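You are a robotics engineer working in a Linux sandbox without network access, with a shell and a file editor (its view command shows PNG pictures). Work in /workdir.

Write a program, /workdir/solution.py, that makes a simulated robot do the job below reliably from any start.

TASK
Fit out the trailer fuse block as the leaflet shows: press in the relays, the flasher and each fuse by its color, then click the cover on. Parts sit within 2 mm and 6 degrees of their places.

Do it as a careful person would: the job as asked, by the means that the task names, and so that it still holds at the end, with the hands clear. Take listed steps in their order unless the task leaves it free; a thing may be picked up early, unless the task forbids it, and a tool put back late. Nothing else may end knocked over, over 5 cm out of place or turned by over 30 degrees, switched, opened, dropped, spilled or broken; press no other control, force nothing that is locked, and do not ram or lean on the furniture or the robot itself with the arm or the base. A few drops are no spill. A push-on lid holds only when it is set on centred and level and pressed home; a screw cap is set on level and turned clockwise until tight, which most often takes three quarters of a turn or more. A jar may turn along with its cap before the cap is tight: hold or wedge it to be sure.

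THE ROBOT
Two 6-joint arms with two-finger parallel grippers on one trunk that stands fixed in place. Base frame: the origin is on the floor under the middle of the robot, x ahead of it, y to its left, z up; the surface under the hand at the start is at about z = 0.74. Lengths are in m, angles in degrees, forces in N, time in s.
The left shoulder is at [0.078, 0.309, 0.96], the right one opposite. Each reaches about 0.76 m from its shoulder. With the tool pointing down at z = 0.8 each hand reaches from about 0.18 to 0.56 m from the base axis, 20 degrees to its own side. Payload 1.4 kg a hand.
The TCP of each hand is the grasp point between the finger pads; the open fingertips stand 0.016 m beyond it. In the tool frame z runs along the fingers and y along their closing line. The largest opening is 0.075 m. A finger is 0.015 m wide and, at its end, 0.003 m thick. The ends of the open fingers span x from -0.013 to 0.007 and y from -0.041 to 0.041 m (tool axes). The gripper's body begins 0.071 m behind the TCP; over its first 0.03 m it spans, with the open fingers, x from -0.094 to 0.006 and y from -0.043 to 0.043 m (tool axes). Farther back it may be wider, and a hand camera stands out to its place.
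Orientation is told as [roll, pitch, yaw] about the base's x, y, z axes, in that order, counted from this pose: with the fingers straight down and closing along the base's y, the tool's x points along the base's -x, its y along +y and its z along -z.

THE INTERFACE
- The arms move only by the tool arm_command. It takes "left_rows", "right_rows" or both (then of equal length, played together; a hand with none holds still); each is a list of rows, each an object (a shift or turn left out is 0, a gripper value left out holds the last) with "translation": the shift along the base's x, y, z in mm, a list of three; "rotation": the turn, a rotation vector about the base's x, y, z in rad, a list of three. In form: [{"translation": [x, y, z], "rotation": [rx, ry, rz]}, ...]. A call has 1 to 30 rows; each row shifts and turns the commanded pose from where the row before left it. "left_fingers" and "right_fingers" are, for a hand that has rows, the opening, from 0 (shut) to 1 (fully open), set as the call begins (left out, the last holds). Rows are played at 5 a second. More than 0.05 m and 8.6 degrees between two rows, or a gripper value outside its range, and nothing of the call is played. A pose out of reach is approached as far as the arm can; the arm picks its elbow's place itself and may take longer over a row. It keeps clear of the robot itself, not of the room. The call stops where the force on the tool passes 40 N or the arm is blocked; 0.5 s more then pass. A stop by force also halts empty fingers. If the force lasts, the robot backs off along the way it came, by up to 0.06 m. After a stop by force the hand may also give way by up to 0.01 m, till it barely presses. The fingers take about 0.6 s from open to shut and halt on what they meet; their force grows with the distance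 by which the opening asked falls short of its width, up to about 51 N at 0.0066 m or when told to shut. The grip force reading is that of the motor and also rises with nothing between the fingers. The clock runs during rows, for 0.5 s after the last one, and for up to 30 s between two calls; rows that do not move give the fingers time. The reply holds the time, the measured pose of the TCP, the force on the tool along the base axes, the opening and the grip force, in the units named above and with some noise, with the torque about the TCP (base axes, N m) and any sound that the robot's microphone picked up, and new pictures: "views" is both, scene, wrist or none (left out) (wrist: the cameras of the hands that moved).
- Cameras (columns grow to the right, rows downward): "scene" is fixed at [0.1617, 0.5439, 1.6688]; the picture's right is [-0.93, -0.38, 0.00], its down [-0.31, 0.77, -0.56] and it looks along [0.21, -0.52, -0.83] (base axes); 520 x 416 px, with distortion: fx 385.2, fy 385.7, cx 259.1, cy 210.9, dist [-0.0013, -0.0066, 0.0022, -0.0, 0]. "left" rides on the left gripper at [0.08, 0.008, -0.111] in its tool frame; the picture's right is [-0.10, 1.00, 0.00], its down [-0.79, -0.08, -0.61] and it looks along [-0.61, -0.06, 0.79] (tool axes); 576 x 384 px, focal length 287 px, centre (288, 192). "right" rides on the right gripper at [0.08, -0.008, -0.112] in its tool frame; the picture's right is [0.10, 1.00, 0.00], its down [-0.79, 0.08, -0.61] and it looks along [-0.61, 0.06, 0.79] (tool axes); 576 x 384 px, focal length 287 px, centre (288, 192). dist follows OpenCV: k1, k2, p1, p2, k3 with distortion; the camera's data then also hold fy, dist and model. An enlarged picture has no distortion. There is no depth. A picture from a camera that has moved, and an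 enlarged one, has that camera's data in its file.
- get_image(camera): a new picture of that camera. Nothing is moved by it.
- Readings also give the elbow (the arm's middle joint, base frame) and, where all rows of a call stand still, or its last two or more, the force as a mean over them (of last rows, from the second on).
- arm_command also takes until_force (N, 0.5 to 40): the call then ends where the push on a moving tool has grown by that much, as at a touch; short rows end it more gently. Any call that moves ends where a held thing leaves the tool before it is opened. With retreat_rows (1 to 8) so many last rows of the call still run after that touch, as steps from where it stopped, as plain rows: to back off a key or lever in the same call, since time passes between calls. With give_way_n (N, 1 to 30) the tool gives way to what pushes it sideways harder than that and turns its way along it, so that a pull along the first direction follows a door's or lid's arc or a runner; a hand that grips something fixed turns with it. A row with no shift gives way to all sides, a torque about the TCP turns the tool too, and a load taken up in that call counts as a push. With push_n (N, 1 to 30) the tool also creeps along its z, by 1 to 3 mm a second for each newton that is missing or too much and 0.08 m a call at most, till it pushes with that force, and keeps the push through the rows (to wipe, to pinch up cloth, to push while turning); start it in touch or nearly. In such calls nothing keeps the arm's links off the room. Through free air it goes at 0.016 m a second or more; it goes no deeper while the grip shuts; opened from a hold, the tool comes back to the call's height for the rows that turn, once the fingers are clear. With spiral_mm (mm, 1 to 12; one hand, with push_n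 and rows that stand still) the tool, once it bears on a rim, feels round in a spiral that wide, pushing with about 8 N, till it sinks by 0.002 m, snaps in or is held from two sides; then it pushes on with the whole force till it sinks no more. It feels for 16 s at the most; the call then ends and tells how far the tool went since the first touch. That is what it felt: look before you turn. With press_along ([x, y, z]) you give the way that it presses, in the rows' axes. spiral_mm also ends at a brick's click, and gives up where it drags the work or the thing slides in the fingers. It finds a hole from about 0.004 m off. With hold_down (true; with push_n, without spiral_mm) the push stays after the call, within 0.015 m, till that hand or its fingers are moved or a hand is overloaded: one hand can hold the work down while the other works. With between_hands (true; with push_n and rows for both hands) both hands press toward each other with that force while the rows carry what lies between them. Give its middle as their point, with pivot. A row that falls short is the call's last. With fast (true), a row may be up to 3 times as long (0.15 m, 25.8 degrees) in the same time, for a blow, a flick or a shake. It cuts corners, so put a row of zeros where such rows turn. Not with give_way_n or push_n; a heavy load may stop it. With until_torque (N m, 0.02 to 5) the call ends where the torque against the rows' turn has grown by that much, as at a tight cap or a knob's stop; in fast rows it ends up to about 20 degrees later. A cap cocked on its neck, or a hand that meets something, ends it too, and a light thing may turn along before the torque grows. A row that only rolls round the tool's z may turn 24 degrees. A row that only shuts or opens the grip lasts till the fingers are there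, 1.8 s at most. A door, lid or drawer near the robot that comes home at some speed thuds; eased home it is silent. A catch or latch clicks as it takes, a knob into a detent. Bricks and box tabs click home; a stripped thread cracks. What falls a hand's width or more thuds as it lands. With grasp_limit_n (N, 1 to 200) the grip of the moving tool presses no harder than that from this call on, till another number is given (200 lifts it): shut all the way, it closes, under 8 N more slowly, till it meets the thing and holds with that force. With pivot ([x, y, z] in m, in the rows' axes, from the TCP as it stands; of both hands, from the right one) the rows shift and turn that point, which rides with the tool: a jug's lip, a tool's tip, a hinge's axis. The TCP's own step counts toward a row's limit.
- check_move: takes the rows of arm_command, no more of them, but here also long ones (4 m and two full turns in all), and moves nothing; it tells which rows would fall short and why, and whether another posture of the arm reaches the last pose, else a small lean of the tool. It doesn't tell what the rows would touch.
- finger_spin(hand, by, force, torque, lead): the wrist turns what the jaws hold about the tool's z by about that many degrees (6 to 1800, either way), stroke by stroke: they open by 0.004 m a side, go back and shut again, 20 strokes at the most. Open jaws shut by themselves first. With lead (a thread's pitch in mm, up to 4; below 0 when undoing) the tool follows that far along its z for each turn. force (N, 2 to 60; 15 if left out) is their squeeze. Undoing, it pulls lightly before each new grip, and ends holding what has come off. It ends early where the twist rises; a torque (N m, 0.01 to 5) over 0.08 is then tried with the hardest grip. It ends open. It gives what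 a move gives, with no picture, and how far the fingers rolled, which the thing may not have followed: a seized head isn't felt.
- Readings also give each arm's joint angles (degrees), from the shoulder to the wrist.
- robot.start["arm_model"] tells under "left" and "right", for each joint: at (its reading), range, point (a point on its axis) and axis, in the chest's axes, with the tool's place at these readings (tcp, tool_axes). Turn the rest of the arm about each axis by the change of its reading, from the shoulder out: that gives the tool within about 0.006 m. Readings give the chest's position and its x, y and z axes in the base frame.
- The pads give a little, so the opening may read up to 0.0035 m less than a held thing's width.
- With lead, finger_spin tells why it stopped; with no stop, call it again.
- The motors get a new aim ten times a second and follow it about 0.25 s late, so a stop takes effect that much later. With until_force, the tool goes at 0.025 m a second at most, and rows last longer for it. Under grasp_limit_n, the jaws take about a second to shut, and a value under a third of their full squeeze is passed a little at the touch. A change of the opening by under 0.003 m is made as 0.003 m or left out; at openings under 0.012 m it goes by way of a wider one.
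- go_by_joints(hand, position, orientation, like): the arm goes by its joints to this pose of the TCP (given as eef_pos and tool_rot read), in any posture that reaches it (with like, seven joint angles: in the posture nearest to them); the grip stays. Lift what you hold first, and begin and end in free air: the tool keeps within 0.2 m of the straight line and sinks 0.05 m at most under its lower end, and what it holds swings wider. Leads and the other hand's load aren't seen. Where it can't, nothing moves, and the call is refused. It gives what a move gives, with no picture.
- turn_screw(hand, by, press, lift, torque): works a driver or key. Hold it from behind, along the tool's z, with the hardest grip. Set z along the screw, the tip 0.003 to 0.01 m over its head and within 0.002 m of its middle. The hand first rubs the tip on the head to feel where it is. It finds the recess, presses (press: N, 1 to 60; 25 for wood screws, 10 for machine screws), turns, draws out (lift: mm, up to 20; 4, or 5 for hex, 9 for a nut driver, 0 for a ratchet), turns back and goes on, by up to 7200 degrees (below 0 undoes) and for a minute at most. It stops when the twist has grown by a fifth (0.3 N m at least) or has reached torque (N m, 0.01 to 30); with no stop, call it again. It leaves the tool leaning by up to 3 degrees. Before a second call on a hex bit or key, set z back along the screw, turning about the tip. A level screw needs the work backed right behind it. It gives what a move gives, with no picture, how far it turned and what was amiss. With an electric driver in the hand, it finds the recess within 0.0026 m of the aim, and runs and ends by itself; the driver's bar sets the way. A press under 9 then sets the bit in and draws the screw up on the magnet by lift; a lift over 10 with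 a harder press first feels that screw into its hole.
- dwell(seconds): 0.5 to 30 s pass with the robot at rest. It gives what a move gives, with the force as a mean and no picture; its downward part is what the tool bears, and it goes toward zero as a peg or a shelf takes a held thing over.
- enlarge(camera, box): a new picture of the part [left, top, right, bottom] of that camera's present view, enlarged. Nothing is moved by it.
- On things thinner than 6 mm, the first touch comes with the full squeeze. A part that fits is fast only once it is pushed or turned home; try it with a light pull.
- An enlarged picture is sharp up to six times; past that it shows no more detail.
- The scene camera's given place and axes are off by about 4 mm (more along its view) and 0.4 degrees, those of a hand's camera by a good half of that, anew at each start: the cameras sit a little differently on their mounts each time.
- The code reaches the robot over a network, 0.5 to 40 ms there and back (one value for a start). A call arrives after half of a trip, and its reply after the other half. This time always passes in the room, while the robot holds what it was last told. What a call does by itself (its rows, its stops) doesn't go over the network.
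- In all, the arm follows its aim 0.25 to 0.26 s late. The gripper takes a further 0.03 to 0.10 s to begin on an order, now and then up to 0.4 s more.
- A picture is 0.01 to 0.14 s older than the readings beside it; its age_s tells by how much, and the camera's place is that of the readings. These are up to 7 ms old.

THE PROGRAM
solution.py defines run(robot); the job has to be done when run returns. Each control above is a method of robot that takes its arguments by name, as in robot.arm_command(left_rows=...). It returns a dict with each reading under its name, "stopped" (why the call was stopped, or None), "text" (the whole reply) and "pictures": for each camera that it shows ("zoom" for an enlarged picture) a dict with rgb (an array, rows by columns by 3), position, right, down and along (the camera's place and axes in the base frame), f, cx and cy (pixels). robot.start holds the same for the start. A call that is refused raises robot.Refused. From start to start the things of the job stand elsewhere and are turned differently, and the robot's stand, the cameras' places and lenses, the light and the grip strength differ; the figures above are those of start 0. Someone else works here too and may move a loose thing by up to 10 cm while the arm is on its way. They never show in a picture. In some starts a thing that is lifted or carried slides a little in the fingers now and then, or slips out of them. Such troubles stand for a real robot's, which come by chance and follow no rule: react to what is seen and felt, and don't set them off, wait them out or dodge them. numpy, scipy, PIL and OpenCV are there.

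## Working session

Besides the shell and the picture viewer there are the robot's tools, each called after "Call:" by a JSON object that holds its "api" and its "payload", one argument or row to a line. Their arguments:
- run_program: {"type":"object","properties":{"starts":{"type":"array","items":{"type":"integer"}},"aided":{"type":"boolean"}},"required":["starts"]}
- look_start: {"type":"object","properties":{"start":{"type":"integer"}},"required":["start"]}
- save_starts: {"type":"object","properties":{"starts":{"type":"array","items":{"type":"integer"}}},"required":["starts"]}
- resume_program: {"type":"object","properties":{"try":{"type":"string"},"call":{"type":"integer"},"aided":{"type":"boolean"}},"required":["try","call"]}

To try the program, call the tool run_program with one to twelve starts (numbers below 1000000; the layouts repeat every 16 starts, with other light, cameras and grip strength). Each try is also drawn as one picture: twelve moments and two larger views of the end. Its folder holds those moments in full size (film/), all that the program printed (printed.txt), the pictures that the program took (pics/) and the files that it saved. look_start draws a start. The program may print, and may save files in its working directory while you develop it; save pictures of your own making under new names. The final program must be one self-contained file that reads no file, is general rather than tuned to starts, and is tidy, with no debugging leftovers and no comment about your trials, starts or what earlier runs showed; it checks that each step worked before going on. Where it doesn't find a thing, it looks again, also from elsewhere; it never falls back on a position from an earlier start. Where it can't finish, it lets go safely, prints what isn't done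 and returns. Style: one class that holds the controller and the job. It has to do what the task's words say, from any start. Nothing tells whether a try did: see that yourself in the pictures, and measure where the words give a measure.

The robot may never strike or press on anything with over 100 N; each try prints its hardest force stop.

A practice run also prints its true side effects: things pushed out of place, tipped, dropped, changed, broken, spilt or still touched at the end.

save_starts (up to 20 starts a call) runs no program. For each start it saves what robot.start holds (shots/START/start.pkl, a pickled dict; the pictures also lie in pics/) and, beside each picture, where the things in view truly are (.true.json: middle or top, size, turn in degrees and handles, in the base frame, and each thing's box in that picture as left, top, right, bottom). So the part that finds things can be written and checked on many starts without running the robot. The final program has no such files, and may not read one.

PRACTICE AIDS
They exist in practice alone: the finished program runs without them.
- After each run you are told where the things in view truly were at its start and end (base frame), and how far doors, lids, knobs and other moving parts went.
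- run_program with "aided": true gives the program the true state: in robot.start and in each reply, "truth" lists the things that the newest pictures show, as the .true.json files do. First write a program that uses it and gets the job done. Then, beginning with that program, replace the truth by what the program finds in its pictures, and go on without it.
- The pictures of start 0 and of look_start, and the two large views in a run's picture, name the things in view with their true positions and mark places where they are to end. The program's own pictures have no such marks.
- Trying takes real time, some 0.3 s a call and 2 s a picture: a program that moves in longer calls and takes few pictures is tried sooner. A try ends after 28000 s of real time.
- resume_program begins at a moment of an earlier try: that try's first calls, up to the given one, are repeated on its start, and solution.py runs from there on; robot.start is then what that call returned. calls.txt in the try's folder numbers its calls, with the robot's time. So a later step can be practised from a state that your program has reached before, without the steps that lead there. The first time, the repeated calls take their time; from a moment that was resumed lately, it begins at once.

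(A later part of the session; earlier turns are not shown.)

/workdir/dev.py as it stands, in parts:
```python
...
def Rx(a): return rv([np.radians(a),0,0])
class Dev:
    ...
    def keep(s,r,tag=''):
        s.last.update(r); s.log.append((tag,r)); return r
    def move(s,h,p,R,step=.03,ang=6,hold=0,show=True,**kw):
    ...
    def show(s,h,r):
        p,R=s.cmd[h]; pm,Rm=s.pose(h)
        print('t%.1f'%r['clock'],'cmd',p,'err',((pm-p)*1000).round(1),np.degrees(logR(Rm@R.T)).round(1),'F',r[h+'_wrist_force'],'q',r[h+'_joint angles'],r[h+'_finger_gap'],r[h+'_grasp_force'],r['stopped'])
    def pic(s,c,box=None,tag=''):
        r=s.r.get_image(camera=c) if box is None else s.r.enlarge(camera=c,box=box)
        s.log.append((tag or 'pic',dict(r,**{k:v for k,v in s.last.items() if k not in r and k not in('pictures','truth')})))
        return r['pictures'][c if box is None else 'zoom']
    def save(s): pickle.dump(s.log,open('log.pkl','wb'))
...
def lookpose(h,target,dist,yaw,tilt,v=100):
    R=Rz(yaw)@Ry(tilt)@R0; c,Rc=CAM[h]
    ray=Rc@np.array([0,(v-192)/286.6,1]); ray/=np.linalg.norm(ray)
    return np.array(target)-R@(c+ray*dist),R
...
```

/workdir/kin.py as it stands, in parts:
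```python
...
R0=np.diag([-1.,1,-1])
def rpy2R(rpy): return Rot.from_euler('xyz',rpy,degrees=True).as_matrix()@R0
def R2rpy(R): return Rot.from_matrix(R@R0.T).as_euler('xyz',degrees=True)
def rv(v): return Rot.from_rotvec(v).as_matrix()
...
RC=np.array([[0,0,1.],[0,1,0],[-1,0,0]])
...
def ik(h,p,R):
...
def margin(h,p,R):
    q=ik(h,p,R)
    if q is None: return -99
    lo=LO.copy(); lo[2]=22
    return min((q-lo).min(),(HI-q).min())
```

View /workdir/v/a.png

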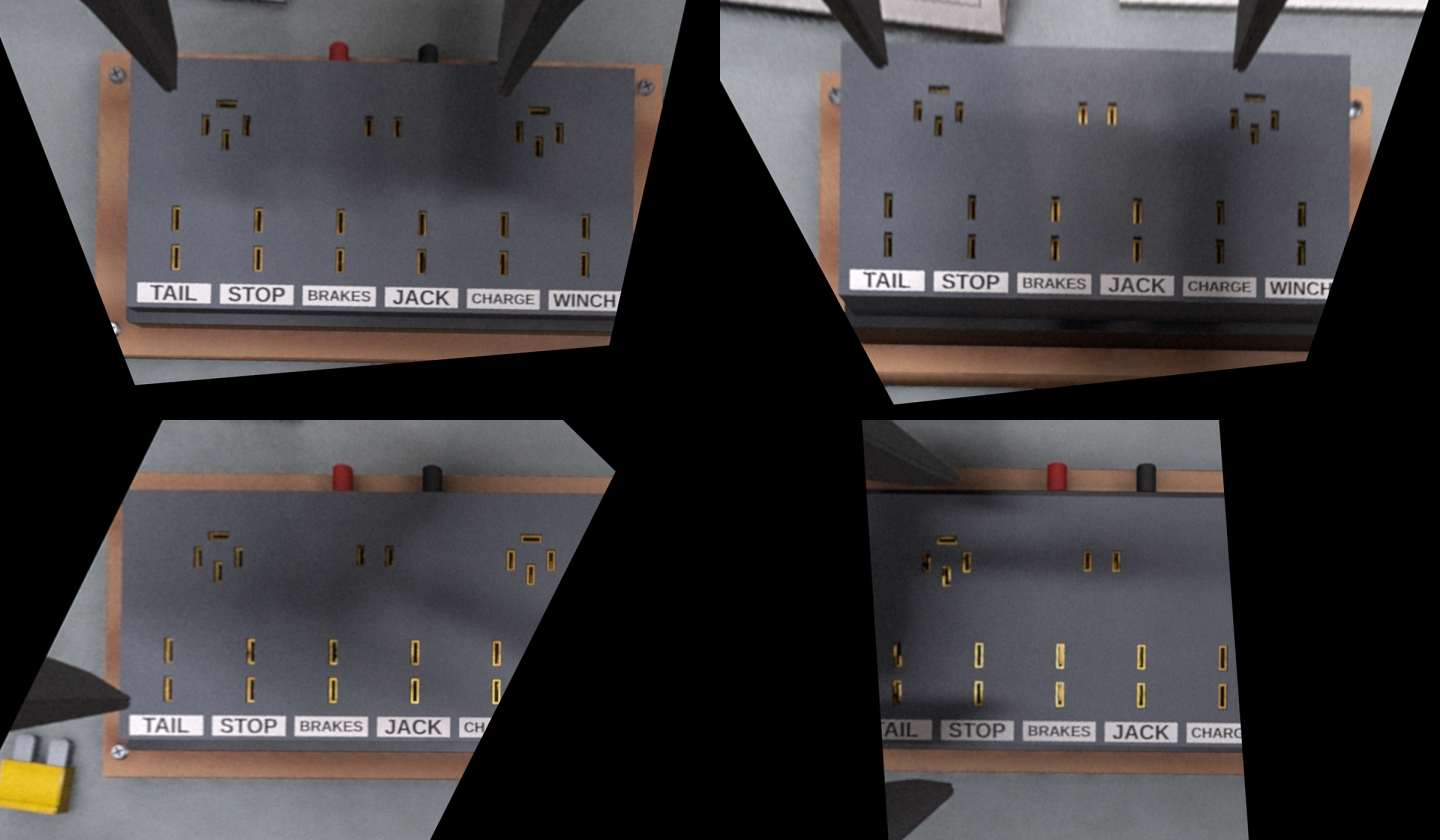

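```bash
cd /workdir; cat > vis.py <<'EOF'
import numpy as np, cv2
from scipy.spatial.transform import Rotation as Rot
def rot(v): return cv2.Rodrigues(np.asarray(v,float))[0]
def rotvec(R): return Rot.from_matrix(R).as_rotvec()
def pose(R=None,p=(0,0,0)):
    T=np.eye(4); T[:3,3]=p
    if R is not None: T[:3,:3]=R
    return T
def inv(T): return pose(T[:3,:3].T,-T[:3,:3].T@T[:3,3])
def at(T,P): return np.asarray(P)@T[:3,:3].T+T[:3,3]
def step(x): return pose(rot(x[3:6]),x[:3])
def camT(c):
    u,_,v=np.linalg.svd(np.array([c['right'],c['down'],c['along']]).T)
    return pose(u@v,c['position'])
def pix(c,Pc):
    z=np.maximum(Pc[...,2:3],1e-4)
    return Pc[...,:2]/z*c['f']+[c['cx']-.5,c['cy']-.5]
def sample(img,uv):
    uv=np.asarray(uv,np.float32)
    return cv2.remap(img,uv[...,0],uv[...,1],cv2.INTER_LINEAR,borderMode=cv2.BORDER_REPLICATE)
def inside(c,uv,m=0):
    h,w=c['rgb'].shape[:2]
    return (uv[...,0]>=m)&(uv[...,0]<=w-1-m)&(uv[...,1]>=m)&(uv[...,1]<=h-1-m)
G=dict(pitch=34.,fx=-22.,bp=8.1,fl=5.4,fw=1.9,lx=-44.5,ll=4.,lw=15.3,ry=65.,rx=25.,rs=8.5,rsx=0.,rnx=-6.2,rox=9.,rl=4.4,rw=1.8,cx=25.,cs=6.)
def rects(g=G):
    out=[]
    for i in range(6):
        y=(2.5-i)*g['pitch']
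        out.append((g['lx'],y,g['ll'],g['lw'],1))
    for i in range(6):
        y=(2.5-i)*g['pitch']
        for s in(-1,1): out.append((g['fx']+s*g['bp'],y,g['fl'],g['fw'],-1))
    for y in(g['ry'],-g['ry']):
        for s in(-1,1): out.append((g['rx']+g['rsx'],y+s*g['rs'],g['rl'],g['rw'],-1))
        out.append((g['rx']+g['rnx'],y,g['rl'],g['rw'],-1)); out.append((g['rx']+g['rox'],y,g['rw'],g['rl'],-1))
    for s in(-1,1): out.append((g['cx'],s*g['cs'],g['rl'],g['rw'],-1))
    return np.array(out)
def block_edges(g=G):
    P=[];N=[];S=[];K=[]
    for k,(x,y,a,b,s) in enumerate(rects(g)):
        na,nb=(3,8) if s>0 else ((3,1) if a>b else (1,3))
        for sg in(-1,1):
            for t in (np.arange(nb)+.5)/nb*2-1: P.append((x+sg*a,y+t*b*.9,0));N.append((sg,0,0));S.append(s);K.append(k)
            for t in (np.arange(na)+.5)/na*2-1: P.append((x+t*a*.9,y+sg*b,0));N.append((0,sg,0));S.append(s);K.append(k)
    return np.array(P)/1000,np.array(N,float),np.array(S),np.array(K)
def block_feature(c):
    im=cv2.GaussianBlur(c['rgb'].astype(np.float32),(0,0),.6)
    return im[...,2]-.55*im[...,0], im.mean(2)
def block_measure(c,F,T,reach,E):
    """T: block in camera. offsets (m, along the model normal) of the edges found"""
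    P,N,S,K=E
    s=np.linspace(-1,1,41)*(reach+.0008)
    tang=np.cross(N,[0,0,1.])
    Q=P[:,None,None]+N[:,None,None]*s[None,:,None,None]+tang[:,None,None]*np.array([-.0007,0,.0007])[None,None,:,None]
    uv=pix(c,at(T,Q)); ok=inside(c,uv,1).all((1,2))
    uv=uv.reshape(len(P),-1,2)
    prof=np.where(S[:,None]>0,sample(F[1],uv),sample(F[0],uv)*2).reshape(len(P),41,3).mean(2)
    ds=s[1]-s[0]; sig=max(.0003,reach/6)/ds
    from scipy.ndimage import gaussian_filter1d as gf
    g=-S[:,None]*gf(prof,sig,axis=1,order=1,mode='nearest')*sig*2.5
    gw=g*np.exp(-.5*(s/reach/1.2)**2)
    i=np.clip(gw.argmax(1),1,39); r=np.arange(len(P))
    a,b,d=g[r,i-1],g[r,i],g[r,i+1]
    off=s[i]+ds*np.clip(.5*(a-d)/np.minimum(a-2*b+d,-1e-6),-1,1)
    ok&=(b>np.where(S>0,20,10))&(i>1)&(i<39)
    return off,ok,b
def block_fit(c,T,reaches=(.004,.003,.002,.001,.001),E=None,prior=(.02,.1)):
    E=E or block_edges(); P,N,S,K=E; F=block_feature(c); T0=T
    for reach in reaches:
        off,ok,b=block_measure(c,F,T,reach,E)
        if ok.sum()<20: return T,0,9
        tgt=at(T,P+N*off[:,None])[ok]; tang=np.cross(N,[0,0,1.])[ok]@T[:3,:3].T
        n=np.cross(tgt,tang); n/=np.linalg.norm(n,axis=1)[:,None]
        bias=np.zeros(2)
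        for it in range(6):
            nb=n@T[:3,:3]; k=(nb*N[ok]).sum(1)
            B=np.stack([k*(S[ok]>0),k*(S[ok]<0)],1)
            r=(at(T,P[ok])*n).sum(1)+B@bias
            J=np.c_[nb,np.cross(P[ok],nb),B]
            sc=max(reach*(.5 if it<2 else .25),.00015); w=1/(1+(r/sc)**2)**2/.0003**2
            D=inv(T0)@T; e=np.r_[D[:3,3],rotvec(D[:3,:3]),bias]; W=1/np.r_[[prior[0]]*3,[prior[1]]*3,.0001,.0001]**2
            x=-np.linalg.solve(J.T@(J*w[:,None])+np.diag(W),J.T@(w*r)+W*e)
            T=T@step(x); bias=bias+x[6:]
    good=abs(r)<.0004
    return T,int(good.sum()),float(np.sqrt((r[good]**2).mean())*1000)
def block_coarse(c,T,span=.04):
    """T: guess of block in camera; returns candidates"""
    res=.001
    X,Y=np.meshgrid(np.arange(-.06-span,.06+span,res),np.arange(-.11-span,.11+span,res),indexing='ij')
    uv=pix(c,at(T,np.stack([X,Y,0*X],-1))); ok=inside(c,uv)
    g=np.log(sample(c['rgb'].min(2).astype(np.float32),uv)+10)
    top=cv2.morphologyEx(g,cv2.MORPH_CLOSE,np.ones((3,3)))
    top=top-cv2.morphologyEx(top,cv2.MORPH_OPEN,np.ones((15,15)))
    m=((top>.45)&ok).astype(np.uint8)
    n,lab,st,cen=cv2.connectedComponentsWithStats(m,connectivity=4)
    L=[]
    for k in range(1,n):
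        if 120<st[k,4]<400 and 22<st[k,3]<40 and st[k,2]<17:
            L.append([X[0,0]+cen[k,1]*res,Y[0,0]+cen[k,0]*res,0])
    L=np.array(L); out=[]
    if len(L)<2: return out
    best=[]
    for i in range(len(L)):
        for j in range(len(L)):
            d=L[j]-L[i]
            if .029<-d[1]<.039 and abs(d[0])<.008:
                k=(L-L[i])@d/(d@d); e=np.linalg.norm(L-L[i]-np.round(k)[:,None]*d,axis=1)
                s=(e<.003+.002*abs(k))&(abs(k)<5.5)
                if s.sum()>len(best): best=np.c_[L[s],np.round(k[s])]
    if len(best)<2: return out
    k=(best[:,3]-best[:,3].min()).astype(int); uv=pix(c,at(T,best[:,:3]))
    from scipy.optimize import least_squares
    for o in range(6-k.max()):
        M=rects()[k+o,:3]*[.001,.001,0]
        f=lambda x:np.r_[(pix(c,at(T@step(x),M))-uv).ravel()*286/c['f']/.5,x[:3]/[.03,.03,.008],x[3:]/.04]
        s=least_squares(f,np.zeros(6),x_scale=.01); out.append((s.cost,T@step(s.x)))
    return [t for _,t in sorted(out,key=lambda a:a[0])]
def block_find(c,T):
    rs=[block_fit(c,t) for t in block_coarse(c,T)[:3]]
    return max(rs,key=lambda r:r[1]) if rs else (T,0,9)
EOF
cat > t1.py <<'EOF'
from vis import *
import pickle,time
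from scipy.optimize import least_squares
np.set_printoptions(precision=2,suppress=True,linewidth=200)
B=pose(None,[.443,-.268,.772]); V=[]
for run in('003','004'):
  for tag,r in pickle.load(open(f'runs/{run}_start3/log.pkl','rb')):
    if tag in('block','blockz','pic'):
        c=list(r['pictures'].values())[0]; t=time.time()
        T,n,e=block_find(c,inv(camT(c))@B); W=camT(c)@T
        print(tag,n,round(e,2),W[:3,3]*1000,np.degrees(rotvec(W[:3,:3])),round(time.time()-t,2))
        if n>100: V.append([c,T])
g=dict(G); keys=[k for k in g if k not in('pitch','fx','rx')]
for it in range(4):
    E=block_edges(g); obs=[]
    for v in V:
        v[1]=block_fit(v[0],v[1],(.002,.001),E)[0]
        off,ok,b=block_measure(v[0],block_feature(v[0]),v[1],.0015 if it<2 else .0008,E)
        if v[0]['f']>400: obs.append((off,ok))
    A=np.stack([((block_edges({**g,k:g[k]+1})[0]-E[0])*E[1]).sum(1) for k in keys+['rx']],1)[:,:-1]
    AA=np.vstack([A[ok] for off,ok in obs]); bb=np.concatenate([off[ok] for off,ok in obs])
    x=least_squares(lambda x:(AA@x-bb)*1e3,np.zeros(len(keys)),loss='cauchy',f_scale=.2).x
    for k,d in zip(keys,x): g[k]+=d
    print({k:round(float(v),2) for k,v in g.items()})
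EOF
python3 t1.py
```

```text
pic 0 9 [ 443. -268.  772.] [0. 0. 0.] 0.07
pic 0 9 [ 443. -268.  772.] [0. 0. 0.] 0.04
pic 0 9 [ 443. -268.  772.] [0. 0. 0.] 0.04
pic 0 9 [ 443. -268.  772.] [0. 0. 0.] 0.04
pic 0 9 [ 443. -268.  772.] [0. 0. 0.] 0.03
pic 0 9 [ 443. -268.  772.] [0. 0. 0.] 0.03
pic 0 9 [ 443. -268.  772.] [0. 0. 0.] 0.03
block 0 9 [ 443. -268.  772.] [0. 0. 0.] 0.05
blockz 0 9 [ 443. -268.  772.] [0. 0. 0.] 0.04
block 0 9 [ 443. -268.  772.] [0. 0. 0.] 0.04
blockz 0 9 [ 443. -268.  772.] [0. 0. 0.] 0.02
block 0 9 [ 443. -268.  772.] [0. 0. 0.] 0.02
blockz 0 9 [ 443. -268.  772.] [0. 0. 0.] 0.02
block 0 9 [ 443. -268.  772.] [0. 0. 0.] 0.02
blockz 0 9 [ 443. -268.  772.] [0. 0. 0.] 0.05
block 0 9 [ 443. -268.  772.] [0. 0. 0.] 0.03
blockz 0 9 [ 443. -268.  772.] [0. 0. 0.] 0.02
block 0 9 [ 443. -268.  772.] [0. 0. 0.] 0.02
blockz 0 9 [ 443. -268.  772.] [0. 0. 0.] 0.02Traceback (most recent call last):
  File "/workdir/t1.py", line 21, in <module>
    AA=np.vstack([A[ok] for off,ok in obs]); bb=np.concatenate([off[ok] for off,ok in obs])
    return _nx.concatenate(arrs, 0, dtype=dtype, casting=casting)
           ~~~~~~~~~~~~~~~^^^^^^^^^^^^^^^^^^^^^^^^^^^^^^^^^^^^^^^
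ValueError: need at least one array to concatenate
```

```bash
cd /workdir; sed -i 's/22<st\[k,3\]<40 and st\[k,2\]<17/22<st[k,2]<40 and st[k,3]<17/' vis.py; sed -i 's/top=cv2.morphologyEx(g,cv2.MORPH_CLOSE,np.ones((3,3)))/top=cv2.morphologyEx(g,cv2.MORPH_CLOSE,np.ones((7,1)))/' vis.py; python3 t1.py
```

```text
pic 265 0.18 [ 450.08 -278.7   772.98] [ 0.65 -0.28 -0.86] 0.11
pic 298 0.17 [ 450.7  -279.4   773.48] [ 0.69  0.14 -0.99] 0.08
pic 234 0.14 [ 450.64 -279.12  773.73] [ 0.69  0.59 -0.97] 0.23
pic 0 9 [ 443. -268.  772.] [0. 0. 0.] 0.02
pic 262 0.17 [ 446.79 -278.94  774.48] [ 0.85  1.13 -1.2 ] 0.08
pic 282 0.17 [ 447.18 -279.15  774.47] [ 0.91  0.68 -1.19] 0.08
pic 193 0.14 [ 447.19 -279.11  773.62] [ 0.73  0.64 -1.21] 0.22
block 295 0.17 [ 450.7  -278.81  773.64] [ 0.61 -0.01 -0.96] 0.1
blockz 286 0.13 [ 450.85 -278.87  773.48] [ 0.64 -0.13 -0.95] 0.09
block 283 0.16 [ 455.41 -276.86  774.72] [ 1.04 -0.28 -0.31] 0.08
blockz 283 0.14 [ 454.3  -276.78  774.5 ] [ 0.87  0.09 -0.45] 0.09
block 213 0.21 [ 446.44 -275.98  774.81] [-0.58  0.94 -0.38] 0.22
blockz 232 0.17 [ 446.72 -276.02  774.49] [-0.39  0.93 -0.49] 0.22
block 151 0.19 [ 445.25 -278.89  773.55] [-0.49  1.42 -0.6 ] 0.23
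blockz 0 9 [ 443. -268.  772.] [0. 0. 0.] 0.02
block 271 0.19 [ 446.19 -278.77  774.11] [ 0.26  0.47 -1.33] 0.16
blockz 239 0.18 [ 446.14 -278.67  773.82] [ 0.26  0.45 -1.36] 0.23
block 245 0.13 [ 446.15 -277.51  773.51] [ 0.19  0.75 -1.01] 0.17
blockz 254 0.17 [ 445.98 -277.56  773.5 ] [ 0.45  0.15 -0.9 ] 0.17
{'pitch': 34.0, 'fx': -22.0, 'bp': 8.1, 'fl': 5.16, 'fw': 1.71, 'lx': -44.53, 'll': 4.14, 'lw': 15.13, 'ry': 64.91, 'rx': 25.0, 'rs': 8.39, 'rsx': 0.15, 'rnx': -5.82, 'rox': 9.12, 'rl': 4.26, 'rw': 1.65, 'cx': 26.07, 'cs': 6.0}
{'pitch': 34.0, 'fx': -22.0, 'bp': 8.12, 'fl': 5.13, 'fw': 1.71, 'lx': -44.55, 'll': 4.14, 'lw': 15.13, 'ry': 64.89, 'rx': 25.0, 'rs': 8.38, 'rsx': 0.19, 'rnx': -5.79, 'rox': 9.17, 'rl': 4.26, 'rw': 1.64, 'cx': 26.19, 'cs': 6.02}
{'pitch': 34.0, 'fx': -22.0, 'bp': 8.14, 'fl': 5.14, 'fw': 1.71, 'lx': -44.56, 'll': 4.14, 'lw': 15.13, 'ry': 64.89, 'rx': 25.0, 'rs': 8.38, 'rsx': 0.21, 'rnx': -5.77, 'rox': 9.19, 'rl': 4.26, 'rw': 1.64, 'cx': 26.21, 'cs': 6.02}
{'pitch': 34.0, 'fx': -22.0, 'bp': 8.15, 'fl': 5.16, 'fw': 1.71, 'lx': -44.57, 'll': 4.14, 'lw': 15.13, 'ry': 64.9, 'rx': 25.0, 'rs': 8.39, 'rsx': 0.22, 'rnx': -5.77, 'rox': 9.2, 'rl': 4.26, 'rw': 1.64, 'cx': 26.22, 'cs': 6.03}
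```

```bash
cd /workdir; sed -i "s/^G=dict.*/G=dict(pitch=34.,fx=-22.,bp=8.15,fl=5.15,fw=1.7,lx=-44.55,ll=4.14,lw=15.13,ry=64.9,rx=25.,rs=8.4,rsx=0.2,rnx=-5.8,rox=9.2,rl=4.25,rw=1.65,cx=26.2,cs=6.)/" vis.py
cat >> dev.py <<'EOF'
def jgo(d,h,p,R,show=False):
    r=d.keep(d.r.go_by_joints(hand=h,position=[float(x) for x in p],orientation=[float(x) for x in R2rpy(R)]),'jgo')
    d.cmd[h]=(np.array(p),R)
    if show: d.show(h,r)
    return r
EOF
cat > solution.py <<'EOF'
import sys,os,time
sys.path.insert(0,'/workdir')
from dev import *
import vis
def run(robot):
    d=Dev(robot); t0=time.time(); rng=np.random.default_rng(1)
    jgo(d,'left',[0.28,0.3,0.98],R0,True)
    r=jgo(d,'right',[0.36,-0.22,0.95],R0,True); print(r['text'][-300:])
    c=d.pic('right',tag='block')
    B=vis.pose(None,[.48,-.22,.774])
    cand=vis.block_coarse(c,vis.inv(vis.camT(c))@B,.2)
    T,n,e=max([vis.block_fit(c,t) for t in cand[:3]],key=lambda r:r[1])
    B=(vis.camT(c)@T)[:3,3]; print('block',B,n,e)
    for h,N in(('right',26),('left',12)):
        k=0
        for _ in range(3000):
            if k>=N: break
            if h=='right':
                yaw=rng.uniform(-90,90); tilt=rng.uniform(-45,25); dist=rng.uniform(.22,.36)
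                p,R=lookpose(h,B+[-.02,0,0],dist,yaw,tilt,rng.uniform(80,130))
            else:
                yaw=rng.uniform(-100,-10); tilt=rng.uniform(-40,15); dist=rng.uniform(.26,.40)
                p,R=lookpose(h,B+[-.02,0,0],dist,yaw,tilt,rng.uniform(80,130))
            R=Rx(rng.uniform(-10,10))@R
            if margin(h,p,R)<5 or p[2]<.86: continue
            try: jgo(d,h,p,R,k<4)
            except robot.Refused as ex: print(ex); continue
            d.keep(robot.dwell(seconds=.5))
            d.pic(h,tag='cal '+h); k+=1
            if k in(3,):
                for dy in(.004,.004,.004,-.004,-.004,-.004,-.004):
                    d.move(h,d.cmd[h][0]+[0,dy,0],R,hold=2); d.pic(h,tag='hys '+h)
        jgo(d,h,[0.25,-0.42 if h=='right' else .3,0.98],R0)
    d.B=B; d.log.append(('B',B)); d.save(); print('real',time.time()-t0)
EOF
```

```text
(no output)
```

Call:
{"api": "run_program", "payload": {
  "starts": [4,6,13]
}}

```text
start 4: the program ran to its end; ended at 106 s after 147 calls; force stops 0; side effects: none; picture: runs/005_start4/film.png
truly, at the start (base frame, m): maxi fuse middle [0.373, 0.107, 0.744], turned -95.0 degrees; maxi fuse middle [0.238, 0.266, 0.744], turned -180.0 degrees; maxi fuse middle [0.255, 0.054, 0.744], turned -159.0 degrees; maxi fuse middle [0.26, 0.118, 0.744], turned -106.0 degrees; maxi fuse middle [0.373, 0.22, 0.744], turned 110.0 degrees; maxi fuse middle [0.314, -0.063, 0.744], turned -28.0 degrees; cube relay middle [0.547, 0.243, 0.754], turned 91.0 degrees; cube relay middle [0.513, 0.177, 0.754], turned -100.0 degrees; flasher can middle [0.507, 0.09, 0.755], turned 75.0 degrees; fuse cover middle [0.392, -0.409, 0.776], turned -113.0 degrees; fuse leaflet middle [0.681, 0.178, 0.873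], turned -89.0 degrees
truly, at the end (base frame, m): maxi fuse middle [0.238, 0.266, 0.744], turned -180.0 degrees; maxi fuse middle [0.255, 0.054, 0.744], turned -159.0 degrees; maxi fuse middle [0.26, 0.118, 0.744], turned -106.0 degrees; maxi fuse middle [0.373, 0.22, 0.744], turned 110.0 degrees; maxi fuse middle [0.314, -0.063, 0.744], turned -28.0 degrees; cube relay middle [0.547, 0.243, 0.754], turned 91.0 degrees; cube relay middle [0.513, 0.177, 0.754], turned -100.0 degrees; flasher can middle [0.507, 0.09, 0.755], turned 75.0 degrees; fuse cover middle [0.392, -0.409, 0.776], turned -113.0 degrees
.0, 123.6, 26.2, 72.9, -17.8] 0.075 0.1 None
t13.4 cmd [ 0.361  -0.1407  0.8957] err [-1.7 -1.9 -2.9] [-0.8  0.9 -0. ] F [1.2, 0.7, -0.3] q [21.6, 3.5, 0.0, 123.7, 26.2, 72.8, -17.9] 0.075 0.0 None
t14.5 cmd [ 0.361  -0.1447  0.8957] err [-1.2  0.5 -2.9] [-0.8  0.9 -0.1] F [0.7, 0.7, 0.0] q [21.3, 3.5, 0.0, 123.7, 26.3, 72.8, -17.9] 0.075 0.1 None
t15.7 cmd [ 0.361  -0.1487  0.8957] err [ 0.8  0.5 -3. ] [-0.9  0.8 -0.8] F [1.5, 1.1, -0.6] q [20.5, 3.4, 0.0, 123.7, 26.3, 72.8, -18.1] 0.075 0.0 None
t16.8 cmd [ 0.361  -0.1527  0.8957] err [ 2.4  1.2 -2.9] [-0.8  0.6 -0.7] F [1.6, 0.0, 0.6] q [19.9, 3.4, 0.0, 123.7, 26.3, 72.5, -18.8] 0.075 0.0 None
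t18.1 cmd [ 0.4183 -0.0834  0.9136] err [4.2 2.8 3.4] [ 2.  -2.   1.1] F [-3.3, -1.9, -0.7] q [28.2, 31.0, 0.0, 78.8, 56.0, 79.3, -11.8] 0.075 0.1 None
t71.4 cmd [0.3401 0.0643 0.8872] err [-8.  10.1 -2.2] [2.4 3.  2.4] F [-0.2, 0.2, 1.1] q [34.8, 0.7, 0.0, 132.2, 10.1, 76.6, -11.6] 0.075 0.0 None
t73.7 cmd [ 0.3652 -0.0266  0.9156] err [ 4.  -4.1  5.3] [-2.5 -1.8 -2.1] F [-2.4, 2.7, -0.5] q [44.0, 27.3, 0.0, 85.4, 42.3, 85.1, 11.4] 0.075 0.1 None
t75.9 cmd [ 0.3803 -0.0423  0.9499] err [ 6.4 -4.3  7.2] [-1.4 -3.  -1. ] F [-2.8, 3.4, -1.3] q [43.7, 46.0, 0.0, 45.1, 74.2, 85.5, 15.8] 0.075 0.1 None
t78.1 cmd [ 0.3803 -0.0383  0.9499] err [ 0.4 -2.1  4. ] [ 0.1 -1.3 -0.8] F [1.7, -1.4, 1.0] q [43.6, 46.2, 0.0, 45.4, 76.0, 85.5, 16.0] 0.075 0.2 None
t79.3 cmd [ 0.3803 -0.0343  0.9499] err [-2.3 -0.1 -4.8] [ 1.4  0.1 -0.7] F [2.6, -1.8, 0.7] q [43.3, 46.1, 0.0, 47.5, 75.8, 85.5, 16.0] 0.075 0.0 None
t80.4 cmd [ 0.3803 -0.0303  0.9499] err [ -2.7   0.3 -12.7] [ 2.1  0.9 -0.2] F [2.9, -3.3, 0.8] q [42.9, 46.0, 0.0, 49.5, 75.0, 85.4, 16.0] 0.075 0.1 None
t81.6 cmd [ 0.3803 -0.0343  0.9499] err [ -2.    3.4 -11.3] [ 1.9  0.6 -0.2] F [-0.2, -0.4, -0.7] q [42.9, 46.0, 0.0, 49.1, 75.1, 85.4, 16.0] 0.075 0.0 None
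t82.8 cmd [ 0.3803 -0.0383  0.9499] err [ 1.9  2.3 -2.8] [ 0.7 -0.6 -0.3] F [-2.2, 1.8, -1.2] q [43.1, 46.1, 0.0, 47.0, 75.3, 85.4, 16.0] 0.075 0.1 None
t83.9 cmd [ 0.3803 -0.0423  0.9499] err [3.1 3.4 5.3] [-0.  -1.4 -0.4] F [-2.6, 3.2, -1.1] q [43.2, 46.2, 0.0, 44.9, 76.2, 85.4, 16.1] 0.075 0.0 None
t85.1 cmd [ 0.3803 -0.0463  0.9499] err [4.1 5.5 6. ] [-0.2 -1.5 -0.3] F [-4.2, 3.7, -2.0] q [43.3, 46.8, 0.0, 43.7, 76.6, 85.4, 16.3] 0.075 0.2 None
t86.2 cmd [0.3895 0.0005 0.9632] err [-4.3  3.  -1. ] [1.5 1.7 3.1] F [1.8, -1.7, 1.5] q [40.3, 27.9, 0.0, 73.9, 57.7, 80.8, -14.1] 0.075 0.1 None
real 165.07408213615417

start 6: the program ran to its end; ended at 108 s after 147 calls; force stops 0; side effects: none; picture: runs/005_start6/film.png
truly, at the start (base frame, m): maxi fuse middle [0.256, 0.015, 0.744], turned 32.0 degrees; maxi fuse middle [0.395, 0.22, 0.744], turned -98.0 degrees; maxi fuse middle [0.346, -0.189, 0.744], turned 37.0 degrees; maxi fuse middle [0.247, -0.064, 0.744], turned 19.0 degrees; maxi fuse middle [0.357, 0.106, 0.744], turned 170.0 degrees; maxi fuse middle [0.356, -0.106, 0.744], turned -32.0 degrees; cube relay middle [0.5, 0.148, 0.754], turned 126.0 degrees; cube relay middle [0.435, 0.085, 0.765], turned -90.0 degrees; flasher can middle [0.495, 0.039, 0.755], turned 156.0 degrees; fuse cover middle [0.372, -0.413, 0.776], turned -2.0 degrees; fuse leaflet middle [0.651, 0.074, 0.873], turned -88.0 degrees
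truly, at the end (base frame, m): maxi fuse middle [0.256, 0.015, 0.744], turned 32.0 degrees; maxi fuse middle [0.395, 0.22, 0.744], turned -98.0 degrees; maxi fuse middle [0.346, -0.189, 0.744], turned 37.0 degrees; maxi fuse middle [0.247, -0.064, 0.744], turned 19.0 degrees; maxi fuse middle [0.357, 0.106, 0.744], turned 170.0 degrees; maxi fuse middle [0.356, -0.106, 0.744], turned -32.0 degrees; cube relay middle [0.5, 0.148, 0.754], turned 126.0 degrees; cube relay middle [0.435, 0.085, 0.765], turned -90.0 degrees; flasher can middle [0.495, 0.039, 0.755], turned 156.0 degrees; fuse cover middle [0.372, -0.413, 0.776], turned -2.0 degrees
 64.8, -36.2] 0.075 0.0 None
t13.5 cmd [ 0.3649 -0.24    0.9015] err [-4.7 -0.6 -1.4] [-0.3  0.4 -0.3] F [-1.4, -0.1, -0.5] q [2.3, -0.4, 0.0, 125.3, 34.7, 64.8, -36.4] 0.075 0.1 None
t14.7 cmd [ 0.3649 -0.244   0.9015] err [-4.1  1.  -1.5] [-0.5  0.2 -0.1] F [-1.5, 0.1, -0.2] q [1.9, -0.4, 0.0, 125.2, 34.8, 64.8, -36.9] 0.075 0.1 None
t15.8 cmd [ 0.3649 -0.248   0.9015] err [-2.8  0.7 -1.4] [-0.8 -0.1 -0.2] F [-1.8, 0.6, -0.7] q [1.2, -0.4, 0.0, 125.2, 34.9, 64.8, -37.8] 0.075 0.1 None
t17.0 cmd [ 0.3649 -0.252   0.9015] err [-3.4  0.6 -1.5] [-0.8  0.  -0.2] F [-2.4, 1.2, -1.3] q [0.3, -0.4, 0.0, 125.1, 35.3, 64.5, -38.6] 0.075 0.0 None
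t18.2 cmd [ 0.4222 -0.1827  0.9194] err [3.7 4.9 1.5] [ 2.1 -2.2  1.6] F [-2.8, -0.4, -0.6] q [15.3, 23.9, 0.0, 88.3, 56.3, 76.3, -25.1] 0.075 0.2 None
t72.4 cmd [ 0.3417 -0.1106  0.9776] err [-10.4  -3.8   2.8] [-0.7  0.9 -2.6] F [-3.6, 3.8, -1.6] q [56.6, 45.1, 0.0, 41.5, 72.7, 95.1, 21.9] 0.075 0.0 None
t75.1 cmd [ 0.344 -0.035  0.893] err [ -6.7   5.2 -13.4] [3.  2.7 1.5] F [1.7, -2.2, 0.0] q [48.1, 16.3, 0.0, 115.6, 9.8, 84.6, -2.1] 0.075 0.1 None
t77.7 cmd [ 0.3692 -0.1259  0.9214] err [ 3.3 -3.   8.1] [-2.  -1.4 -1.4] F [-3.2, 5.1, -1.0] q [51.9, 48.3, 0.0, 48.8, 58.2, 88.7, 19.3] 0.075 0.0 None
t79.8 cmd [ 0.3692 -0.1219  0.9214] err [ 0.6 -2.2  7.2] [-0.9 -0.2 -0.6] F [1.6, -2.1, 0.4] q [51.9, 48.6, 0.0, 48.1, 60.1, 88.9, 20.0] 0.075 0.1 None
t81.0 cmd [ 0.3692 -0.1179  0.9214] err [-2.1 -0.2 -1.7] [ 0.4  0.8 -0.5] F [2.2, -3.5, 0.3] q [51.7, 48.5, 0.0, 50.0, 60.0, 88.9, 20.0] 0.075 0.0 None
t82.2 cmd [ 0.3692 -0.1139  0.9214] err [ -4.7  -0.4 -10.8] [ 1.3  1.5 -0.4] F [3.0, -3.2, 1.3] q [51.6, 48.4, 0.0, 52.0, 59.2, 88.9, 20.0] 0.075 0.1 None
t83.3 cmd [ 0.3692 -0.1179  0.9214] err [ -5.2   3.1 -10.9] [ 1.3  1.5 -0.4] F [0.1, 0.1, -0.6] q [51.7, 48.5, 0.0, 51.9, 59.3, 88.9, 20.0] 0.075 0.1 None
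t84.5 cmd [ 0.3692 -0.1219  0.9214] err [-3.   2.3 -4.6] [ 0.4  0.8 -0.6] F [-2.1, 2.7, -0.4] q [51.9, 48.6, 0.0, 50.5, 59.3, 88.9, 20.1] 0.075 0.0 None
t85.7 cmd [ 0.3692 -0.1259  0.9214] err [0.1 0.9 6.5] [-0.9 -0.3 -0.6] F [-3.4, 3.8, -1.8] q [52.0, 48.7, 0.0, 48.2, 59.9, 88.9, 20.1] 0.075 0.1 None
t86.9 cmd [ 0.3692 -0.1299  0.9214] err [1.4 2.2 7.7] [-1.1 -0.3 -0.4] F [-3.1, 5.1, -0.6] q [52.0, 49.6, 0.0, 46.2, 60.8, 89.0, 20.3] 0.075 0.1 None
t87.8 cmd [ 0.3934 -0.0988  0.969 ] err [ 4.7 -4.2  4.5] [-1.3 -0.9  4. ] F [-1.8, 1.9, -1.0] q [48.7, 50.1, 0.0, 35.2, 69.1, 84.4, -5.5] 0.075 0.0 None
real 165.36705327033997

start 13: the program ran to its end; ended at 105 s after 147 calls; force stops 0; side effects: none; picture: runs/005_start13/film.png
truly, at the start (base frame, m): maxi fuse middle [0.328, -0.05, 0.744], turned 21.0 degrees; maxi fuse middle [0.487, 0.287, 0.744], turned 1.0 degrees; maxi fuse middle [0.54, 0.037, 0.744], turned 55.0 degrees; maxi fuse middle [0.3, 0.082, 0.744], turned 66.0 degrees; maxi fuse middle [0.309, 0.236, 0.744], turned -81.0 degrees; maxi fuse middle [0.365, 0.053, 0.763], turned -90.0 degrees; cube relay middle [0.422, 0.147, 0.754], turned 1.0 degrees; cube relay middle [0.574, 0.15, 0.754], turned -129.0 degrees; flasher can middle [0.347, -0.146, 0.755], turned 143.0 degrees; fuse cover middle [0.434, -0.417, 0.776], turned 171.0 degrees; fuse leaflet middle [0.727, 0.097, 0.873], turned -88.0 degrees
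truly, at the end (base frame, m): maxi fuse middle [0.328, -0.05, 0.744], turned 21.0 degrees; maxi fuse middle [0.54, 0.037, 0.744], turned 55.0 degrees; maxi fuse middle [0.3, 0.082, 0.744], turned 66.0 degrees; maxi fuse middle [0.365, 0.053, 0.763], turned -90.0 degrees; cube relay middle [0.574, 0.15, 0.754], turned -129.0 degrees; flasher can middle [0.347, -0.146, 0.755], turned 143.0 degrees; fuse cover middle [0.434, -0.417, 0.776], turned 171.0 degrees
.0, 31.8, 67.4, -29.9] 0.0751 0.0 None
t13.5 cmd [ 0.4228 -0.1983  0.8979] err [-2.4 -0.8 -6.1] [-0.6  0.6 -0.1] F [0.4, 0.1, -0.9] q [8.9, 13.3, 0.0, 112.0, 31.8, 67.4, -29.9] 0.0751 0.1 None
t14.6 cmd [ 0.4228 -0.2023  0.8979] err [-1.7  1.3 -6.3] [-0.6  0.6 -0.3] F [0.3, 1.1, -1.2] q [8.6, 13.3, 0.0, 112.0, 31.8, 67.4, -30.0] 0.0751 0.1 None
t15.8 cmd [ 0.4228 -0.2063  0.8979] err [-0.9  1.8 -6.1] [-0.6  0.5 -0.7] F [0.6, 0.7, -0.9] q [8.1, 13.3, 0.0, 112.0, 31.9, 67.3, -30.2] 0.0751 0.1 None
t16.9 cmd [ 0.4228 -0.2103  0.8979] err [-0.2  0.9 -6.3] [-0.7  0.3 -0.7] F [0.3, 0.2, -1.4] q [7.3, 13.3, 0.0, 112.0, 32.0, 67.1, -31.0] 0.0751 0.2 None
t18.2 cmd [ 0.4802 -0.141   0.9157] err [6.1 4.4 4.3] [ 1.9 -2.5  1.5] F [-3.9, -1.7, -1.5] q [18.4, 40.7, 0.0, 62.5, 64.4, 77.2, -22.0] 0.0751 0.0 None
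t71.1 cmd [ 0.4109 -0.0455  0.8851] err [-19.8   7.2  -7.4] [ 2.   3.  -0.2] F [-2.7, 0.2, -0.3] q [45.8, 27.6, 0.0, 97.5, 21.4, 90.5, 0.3] 0.0751 0.0 None
t73.3 cmd [ 0.4385 -0.0924  0.9237] err [ 6.6 -5.  12.1] [-1.7 -3.  -1.3] F [-3.7, 2.9, -1.2] q [45.2, 45.9, 0.0, 53.6, 48.0, 90.2, 9.3] 0.0751 0.1 None
t75.7 cmd [ 0.3916 -0.0227  0.9014] err [ -5.3   3.9 -10.8] [2.5 2.6 1.2] F [1.1, -2.0, -0.2] q [42.4, 19.6, 0.0, 108.8, 12.2, 85.1, 1.8] 0.0751 0.0 None
t77.9 cmd [ 0.3916 -0.0187  0.9014] err [-1.6 -0.7 -9. ] [1.4 1.4 0.6] F [1.9, -2.5, -0.5] q [42.0, 19.2, 0.0, 109.8, 10.1, 84.4, 1.0] 0.0751 0.1 None
t79.0 cmd [ 0.3916 -0.0147  0.9014] err [-0.7 -1.1 -8.5] [1.4 1.4 0.7] F [1.5, -2.2, 0.5] q [41.5, 18.8, 0.0, 110.2, 10.0, 84.1, 0.6] 0.0751 0.1 None
t80.1 cmd [ 0.3916 -0.0107  0.9014] err [-1.7 -1.1 -8.9] [1.4 1.5 0.7] F [1.9, -2.1, 0.1] q [41.1, 18.2, 0.0, 111.0, 9.9, 83.9, 0.4] 0.0751 0.0 None
t81.3 cmd [ 0.3916 -0.0147  0.9014] err [-2.1  2.4 -9. ] [1.4 1.5 0.6] F [1.0, -0.8, -0.4] q [41.2, 18.2, 0.0, 111.0, 9.9, 83.9, 0.4] 0.0751 0.0 None
t82.4 cmd [ 0.3916 -0.0187  0.9014] err [-3.   5.2 -9.1] [1.4 1.5 0.5] F [-0.3, 1.5, -1.3] q [41.4, 18.3, 0.0, 111.0, 9.9, 84.0, 0.4] 0.0751 0.1 None
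t83.5 cmd [ 0.3916 -0.0227  0.9014] err [-3.5  8.8 -9. ] [1.4 1.5 0.4] F [-0.9, 0.6, -0.9] q [41.5, 18.3, 0.0, 110.9, 9.9, 84.0, 0.5] 0.0751 0.1 None
t84.7 cmd [ 0.3916 -0.0267  0.9014] err [-3.3  7.6 -5.3] [ 1.1  1.  -0. ] F [-0.7, 1.4, -1.0] q [42.0, 18.3, 0.0, 110.3, 9.9, 84.0, 0.5] 0.0751 0.1 None
t85.7 cmd [ 0.4524 -0.0432  0.8934] err [5.8 0.6 7.1] [-1.1 -1.3  3.4] F [-2.4, 2.9, -1.1] q [37.1, 33.0, 0.0, 86.9, 20.7, 73.7, -19.0] 0.0751 0.1 None
real 160.48341584205627
```

```bash
cd /workdir; cat >> kin.py <<'EOF'
def fk(h,q,full=False):
    s=1 if h=='right' else -1
    q=np.radians(q); P=[];A=[]
    R=np.eye(3);p=np.array([.06,-.3*s,.96])
    for ax,ang,off in (((0,0,s),q[0],(.02,0,0)),((0,1,0),q[1],(0,0,.264)),((0,1,0),q[2]-np.pi/2,(.245,0,.06)),((0,1,0),q[3],(.074,0,0)),((0,0,-s),q[4]-np.pi/2,(0,0,0)),((s,0,0),q[5],(.1663,0,-.044))):
        ax=np.array(ax,float);P.append(p);A.append(R@ax); R=R@rv(ax*ang); p=p+R@off
    if full: return p,R@RC,np.array(P),np.array(A)
    return p,R@RC
EOF
cat > t2.py <<'EOF'
from vis import *
from kin import *
import pickle,sys
np.set_printoptions(precision=2,suppress=True,linewidth=200)
out={}
for s in(4,6,13):
    L=pickle.load(open(f'runs/005_start{s}/log.pkl','rb')); B=pose(None,L[-1][1]); D=[]; prev={}
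    for tag,r in L[:-1]:
        if tag[:3] in('cal','hys'):
            h=tag[4:]; c=r['pictures'][h]
            T,n,e=block_find(c,inv(camT(c))@B)
            p,R=np.array(r[h+'_eef_pos']),rpy2R(r[h+'_tool_rot'])
            q=ik(h,p,R); qr=np.array(r[h+'_joint angles'])[[0,1,3,4,5,6]]
            D.append(dict(tag=tag,h=h,q=q,qr=qr,T=T,n=n,e=e,C=camT(c),tool=pose(R,p),F=r[h+'_wrist_force'],M=r[h+'_ft_torque']))
    out[s]=D
    for h in('right','left'):
        DD=[d for d in D if d['h']==h]
        X=np.array([inv(d['tool'])@d['C'] for d in DD])
        print(s,h,'n',[d['n'] for d in DD])
        print(' cam in tool',X[:,:3,3].mean(0)*1000,X[:,:3,3].std(0)*1000,' ik-read',np.abs(np.array([d['q']-d['qr'] for d in DD])).max(0))
        W=np.array([np.r_[(d['C']@d['T'])[:3,3]*1000,np.degrees(rotvec((d['C']@d['T'])[:3,:3]))] for d in DD if d['n']>100])
        print(' block mean',W.mean(0),'sd',W.std(0))
pickle.dump(out,open('cal.pkl','wb'))
EOF
python3 t2.py
```

```text
4 right n [270, 281, 279, 294, 282, 285, 295, 294, 290, 291, 243, 252, 220, 276, 234, 209, 281, 292, 214, 301, 268, 290, 282, 251, 289, 285, 266, 224, 287, 277, 298, 292, 291]
 cam in tool [  78.89   -8.19 -112.17] [0.34 0.63 0.27]  ik-read [0.1  0.09 0.21 0.14 0.09 0.11]
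 block mean [455.04 -69.04 786.1    0.56  -3.12   1.59] sd [2.73 4.58 3.29 0.74 0.48 0.37]
4 left n [122, 265, 281, 281, 264, 260, 280, 271, 273, 281, 209, 166, 245, 183, 229, 216, 224, 144, 208]
 cam in tool [  81.2     8.36 -110.62] [0.39 0.56 0.47]  ik-read [0.07 0.16 0.25 0.13 0.07 0.09]
 block mean [449.48 -81.17 778.83   0.53  -0.71  -0.67] sd [1.13 1.56 0.64 0.32 0.17 0.37]
6 right n [258, 284, 294, 302, 300, 297, 295, 293, 290, 292, 227, 254, 241, 278, 250, 284, 247, 290, 232, 292, 277, 283, 295, 263, 256, 290, 279, 258, 217, 291, 280, 279, 296]
 cam in tool [  78.76   -8.11 -112.18] [0.27 0.65 0.32]  ik-read [0.09 0.1  0.09 0.12 0.09 0.13]
 block mean [ 450.83 -173.15  785.19    3.09   -1.24   -1.48] sd [5.32 5.53 4.98 0.69 0.53 0.42]
6 left n [290, 153, 301, 296, 293, 293, 287, 294, 295, 296, 239, 213, 268, 254, 194, 226, 133, 197, 204]
 cam in tool [  81.61    8.12 -110.82] [0.37 0.6  0.33]  ik-read [0.07 0.17 0.31 0.16 0.12 0.08]
 block mean [ 450.9  -182.8   782.71    0.32   -1.5    -0.62] sd [1.77 1.85 1.73 0.12 0.1  0.32]
13 right n [259, 289, 299, 291, 291, 292, 296, 300, 301, 299, 229, 264, 252, 263, 247, 280, 298, 221, 302, 271, 299, 291, 271, 290, 218, 289, 275, 294, 289, 297, 0, 270, 284]
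 cam in tool [  79.01   -7.24 -112.18] [0.51 0.27 0.2 ]  ik-read [0.07 0.1  0.17 0.15 0.08 0.12]
 block mean [ 508.58 -125.7   785.31   -0.38   -3.25   -1.4 ] sd [2.55 3.86 5.06 1.01 0.78 0.33]
13 left n [220, 256, 195, 197, 174, 185, 189, 175, 194, 186, 232, 111, 181, 199, 175, 218, 165, 240, 154]
 cam in tool [  80.59    6.73 -110.48] [0.38 0.18 0.28]  ik-read [0.04 0.09 0.21 0.17 0.08 0.11]
 block mean [ 494.77 -146.28  788.15   -1.95   -2.     -2.98] sd [3.15 2.33 3.04 0.56 0.7  0.27]
```

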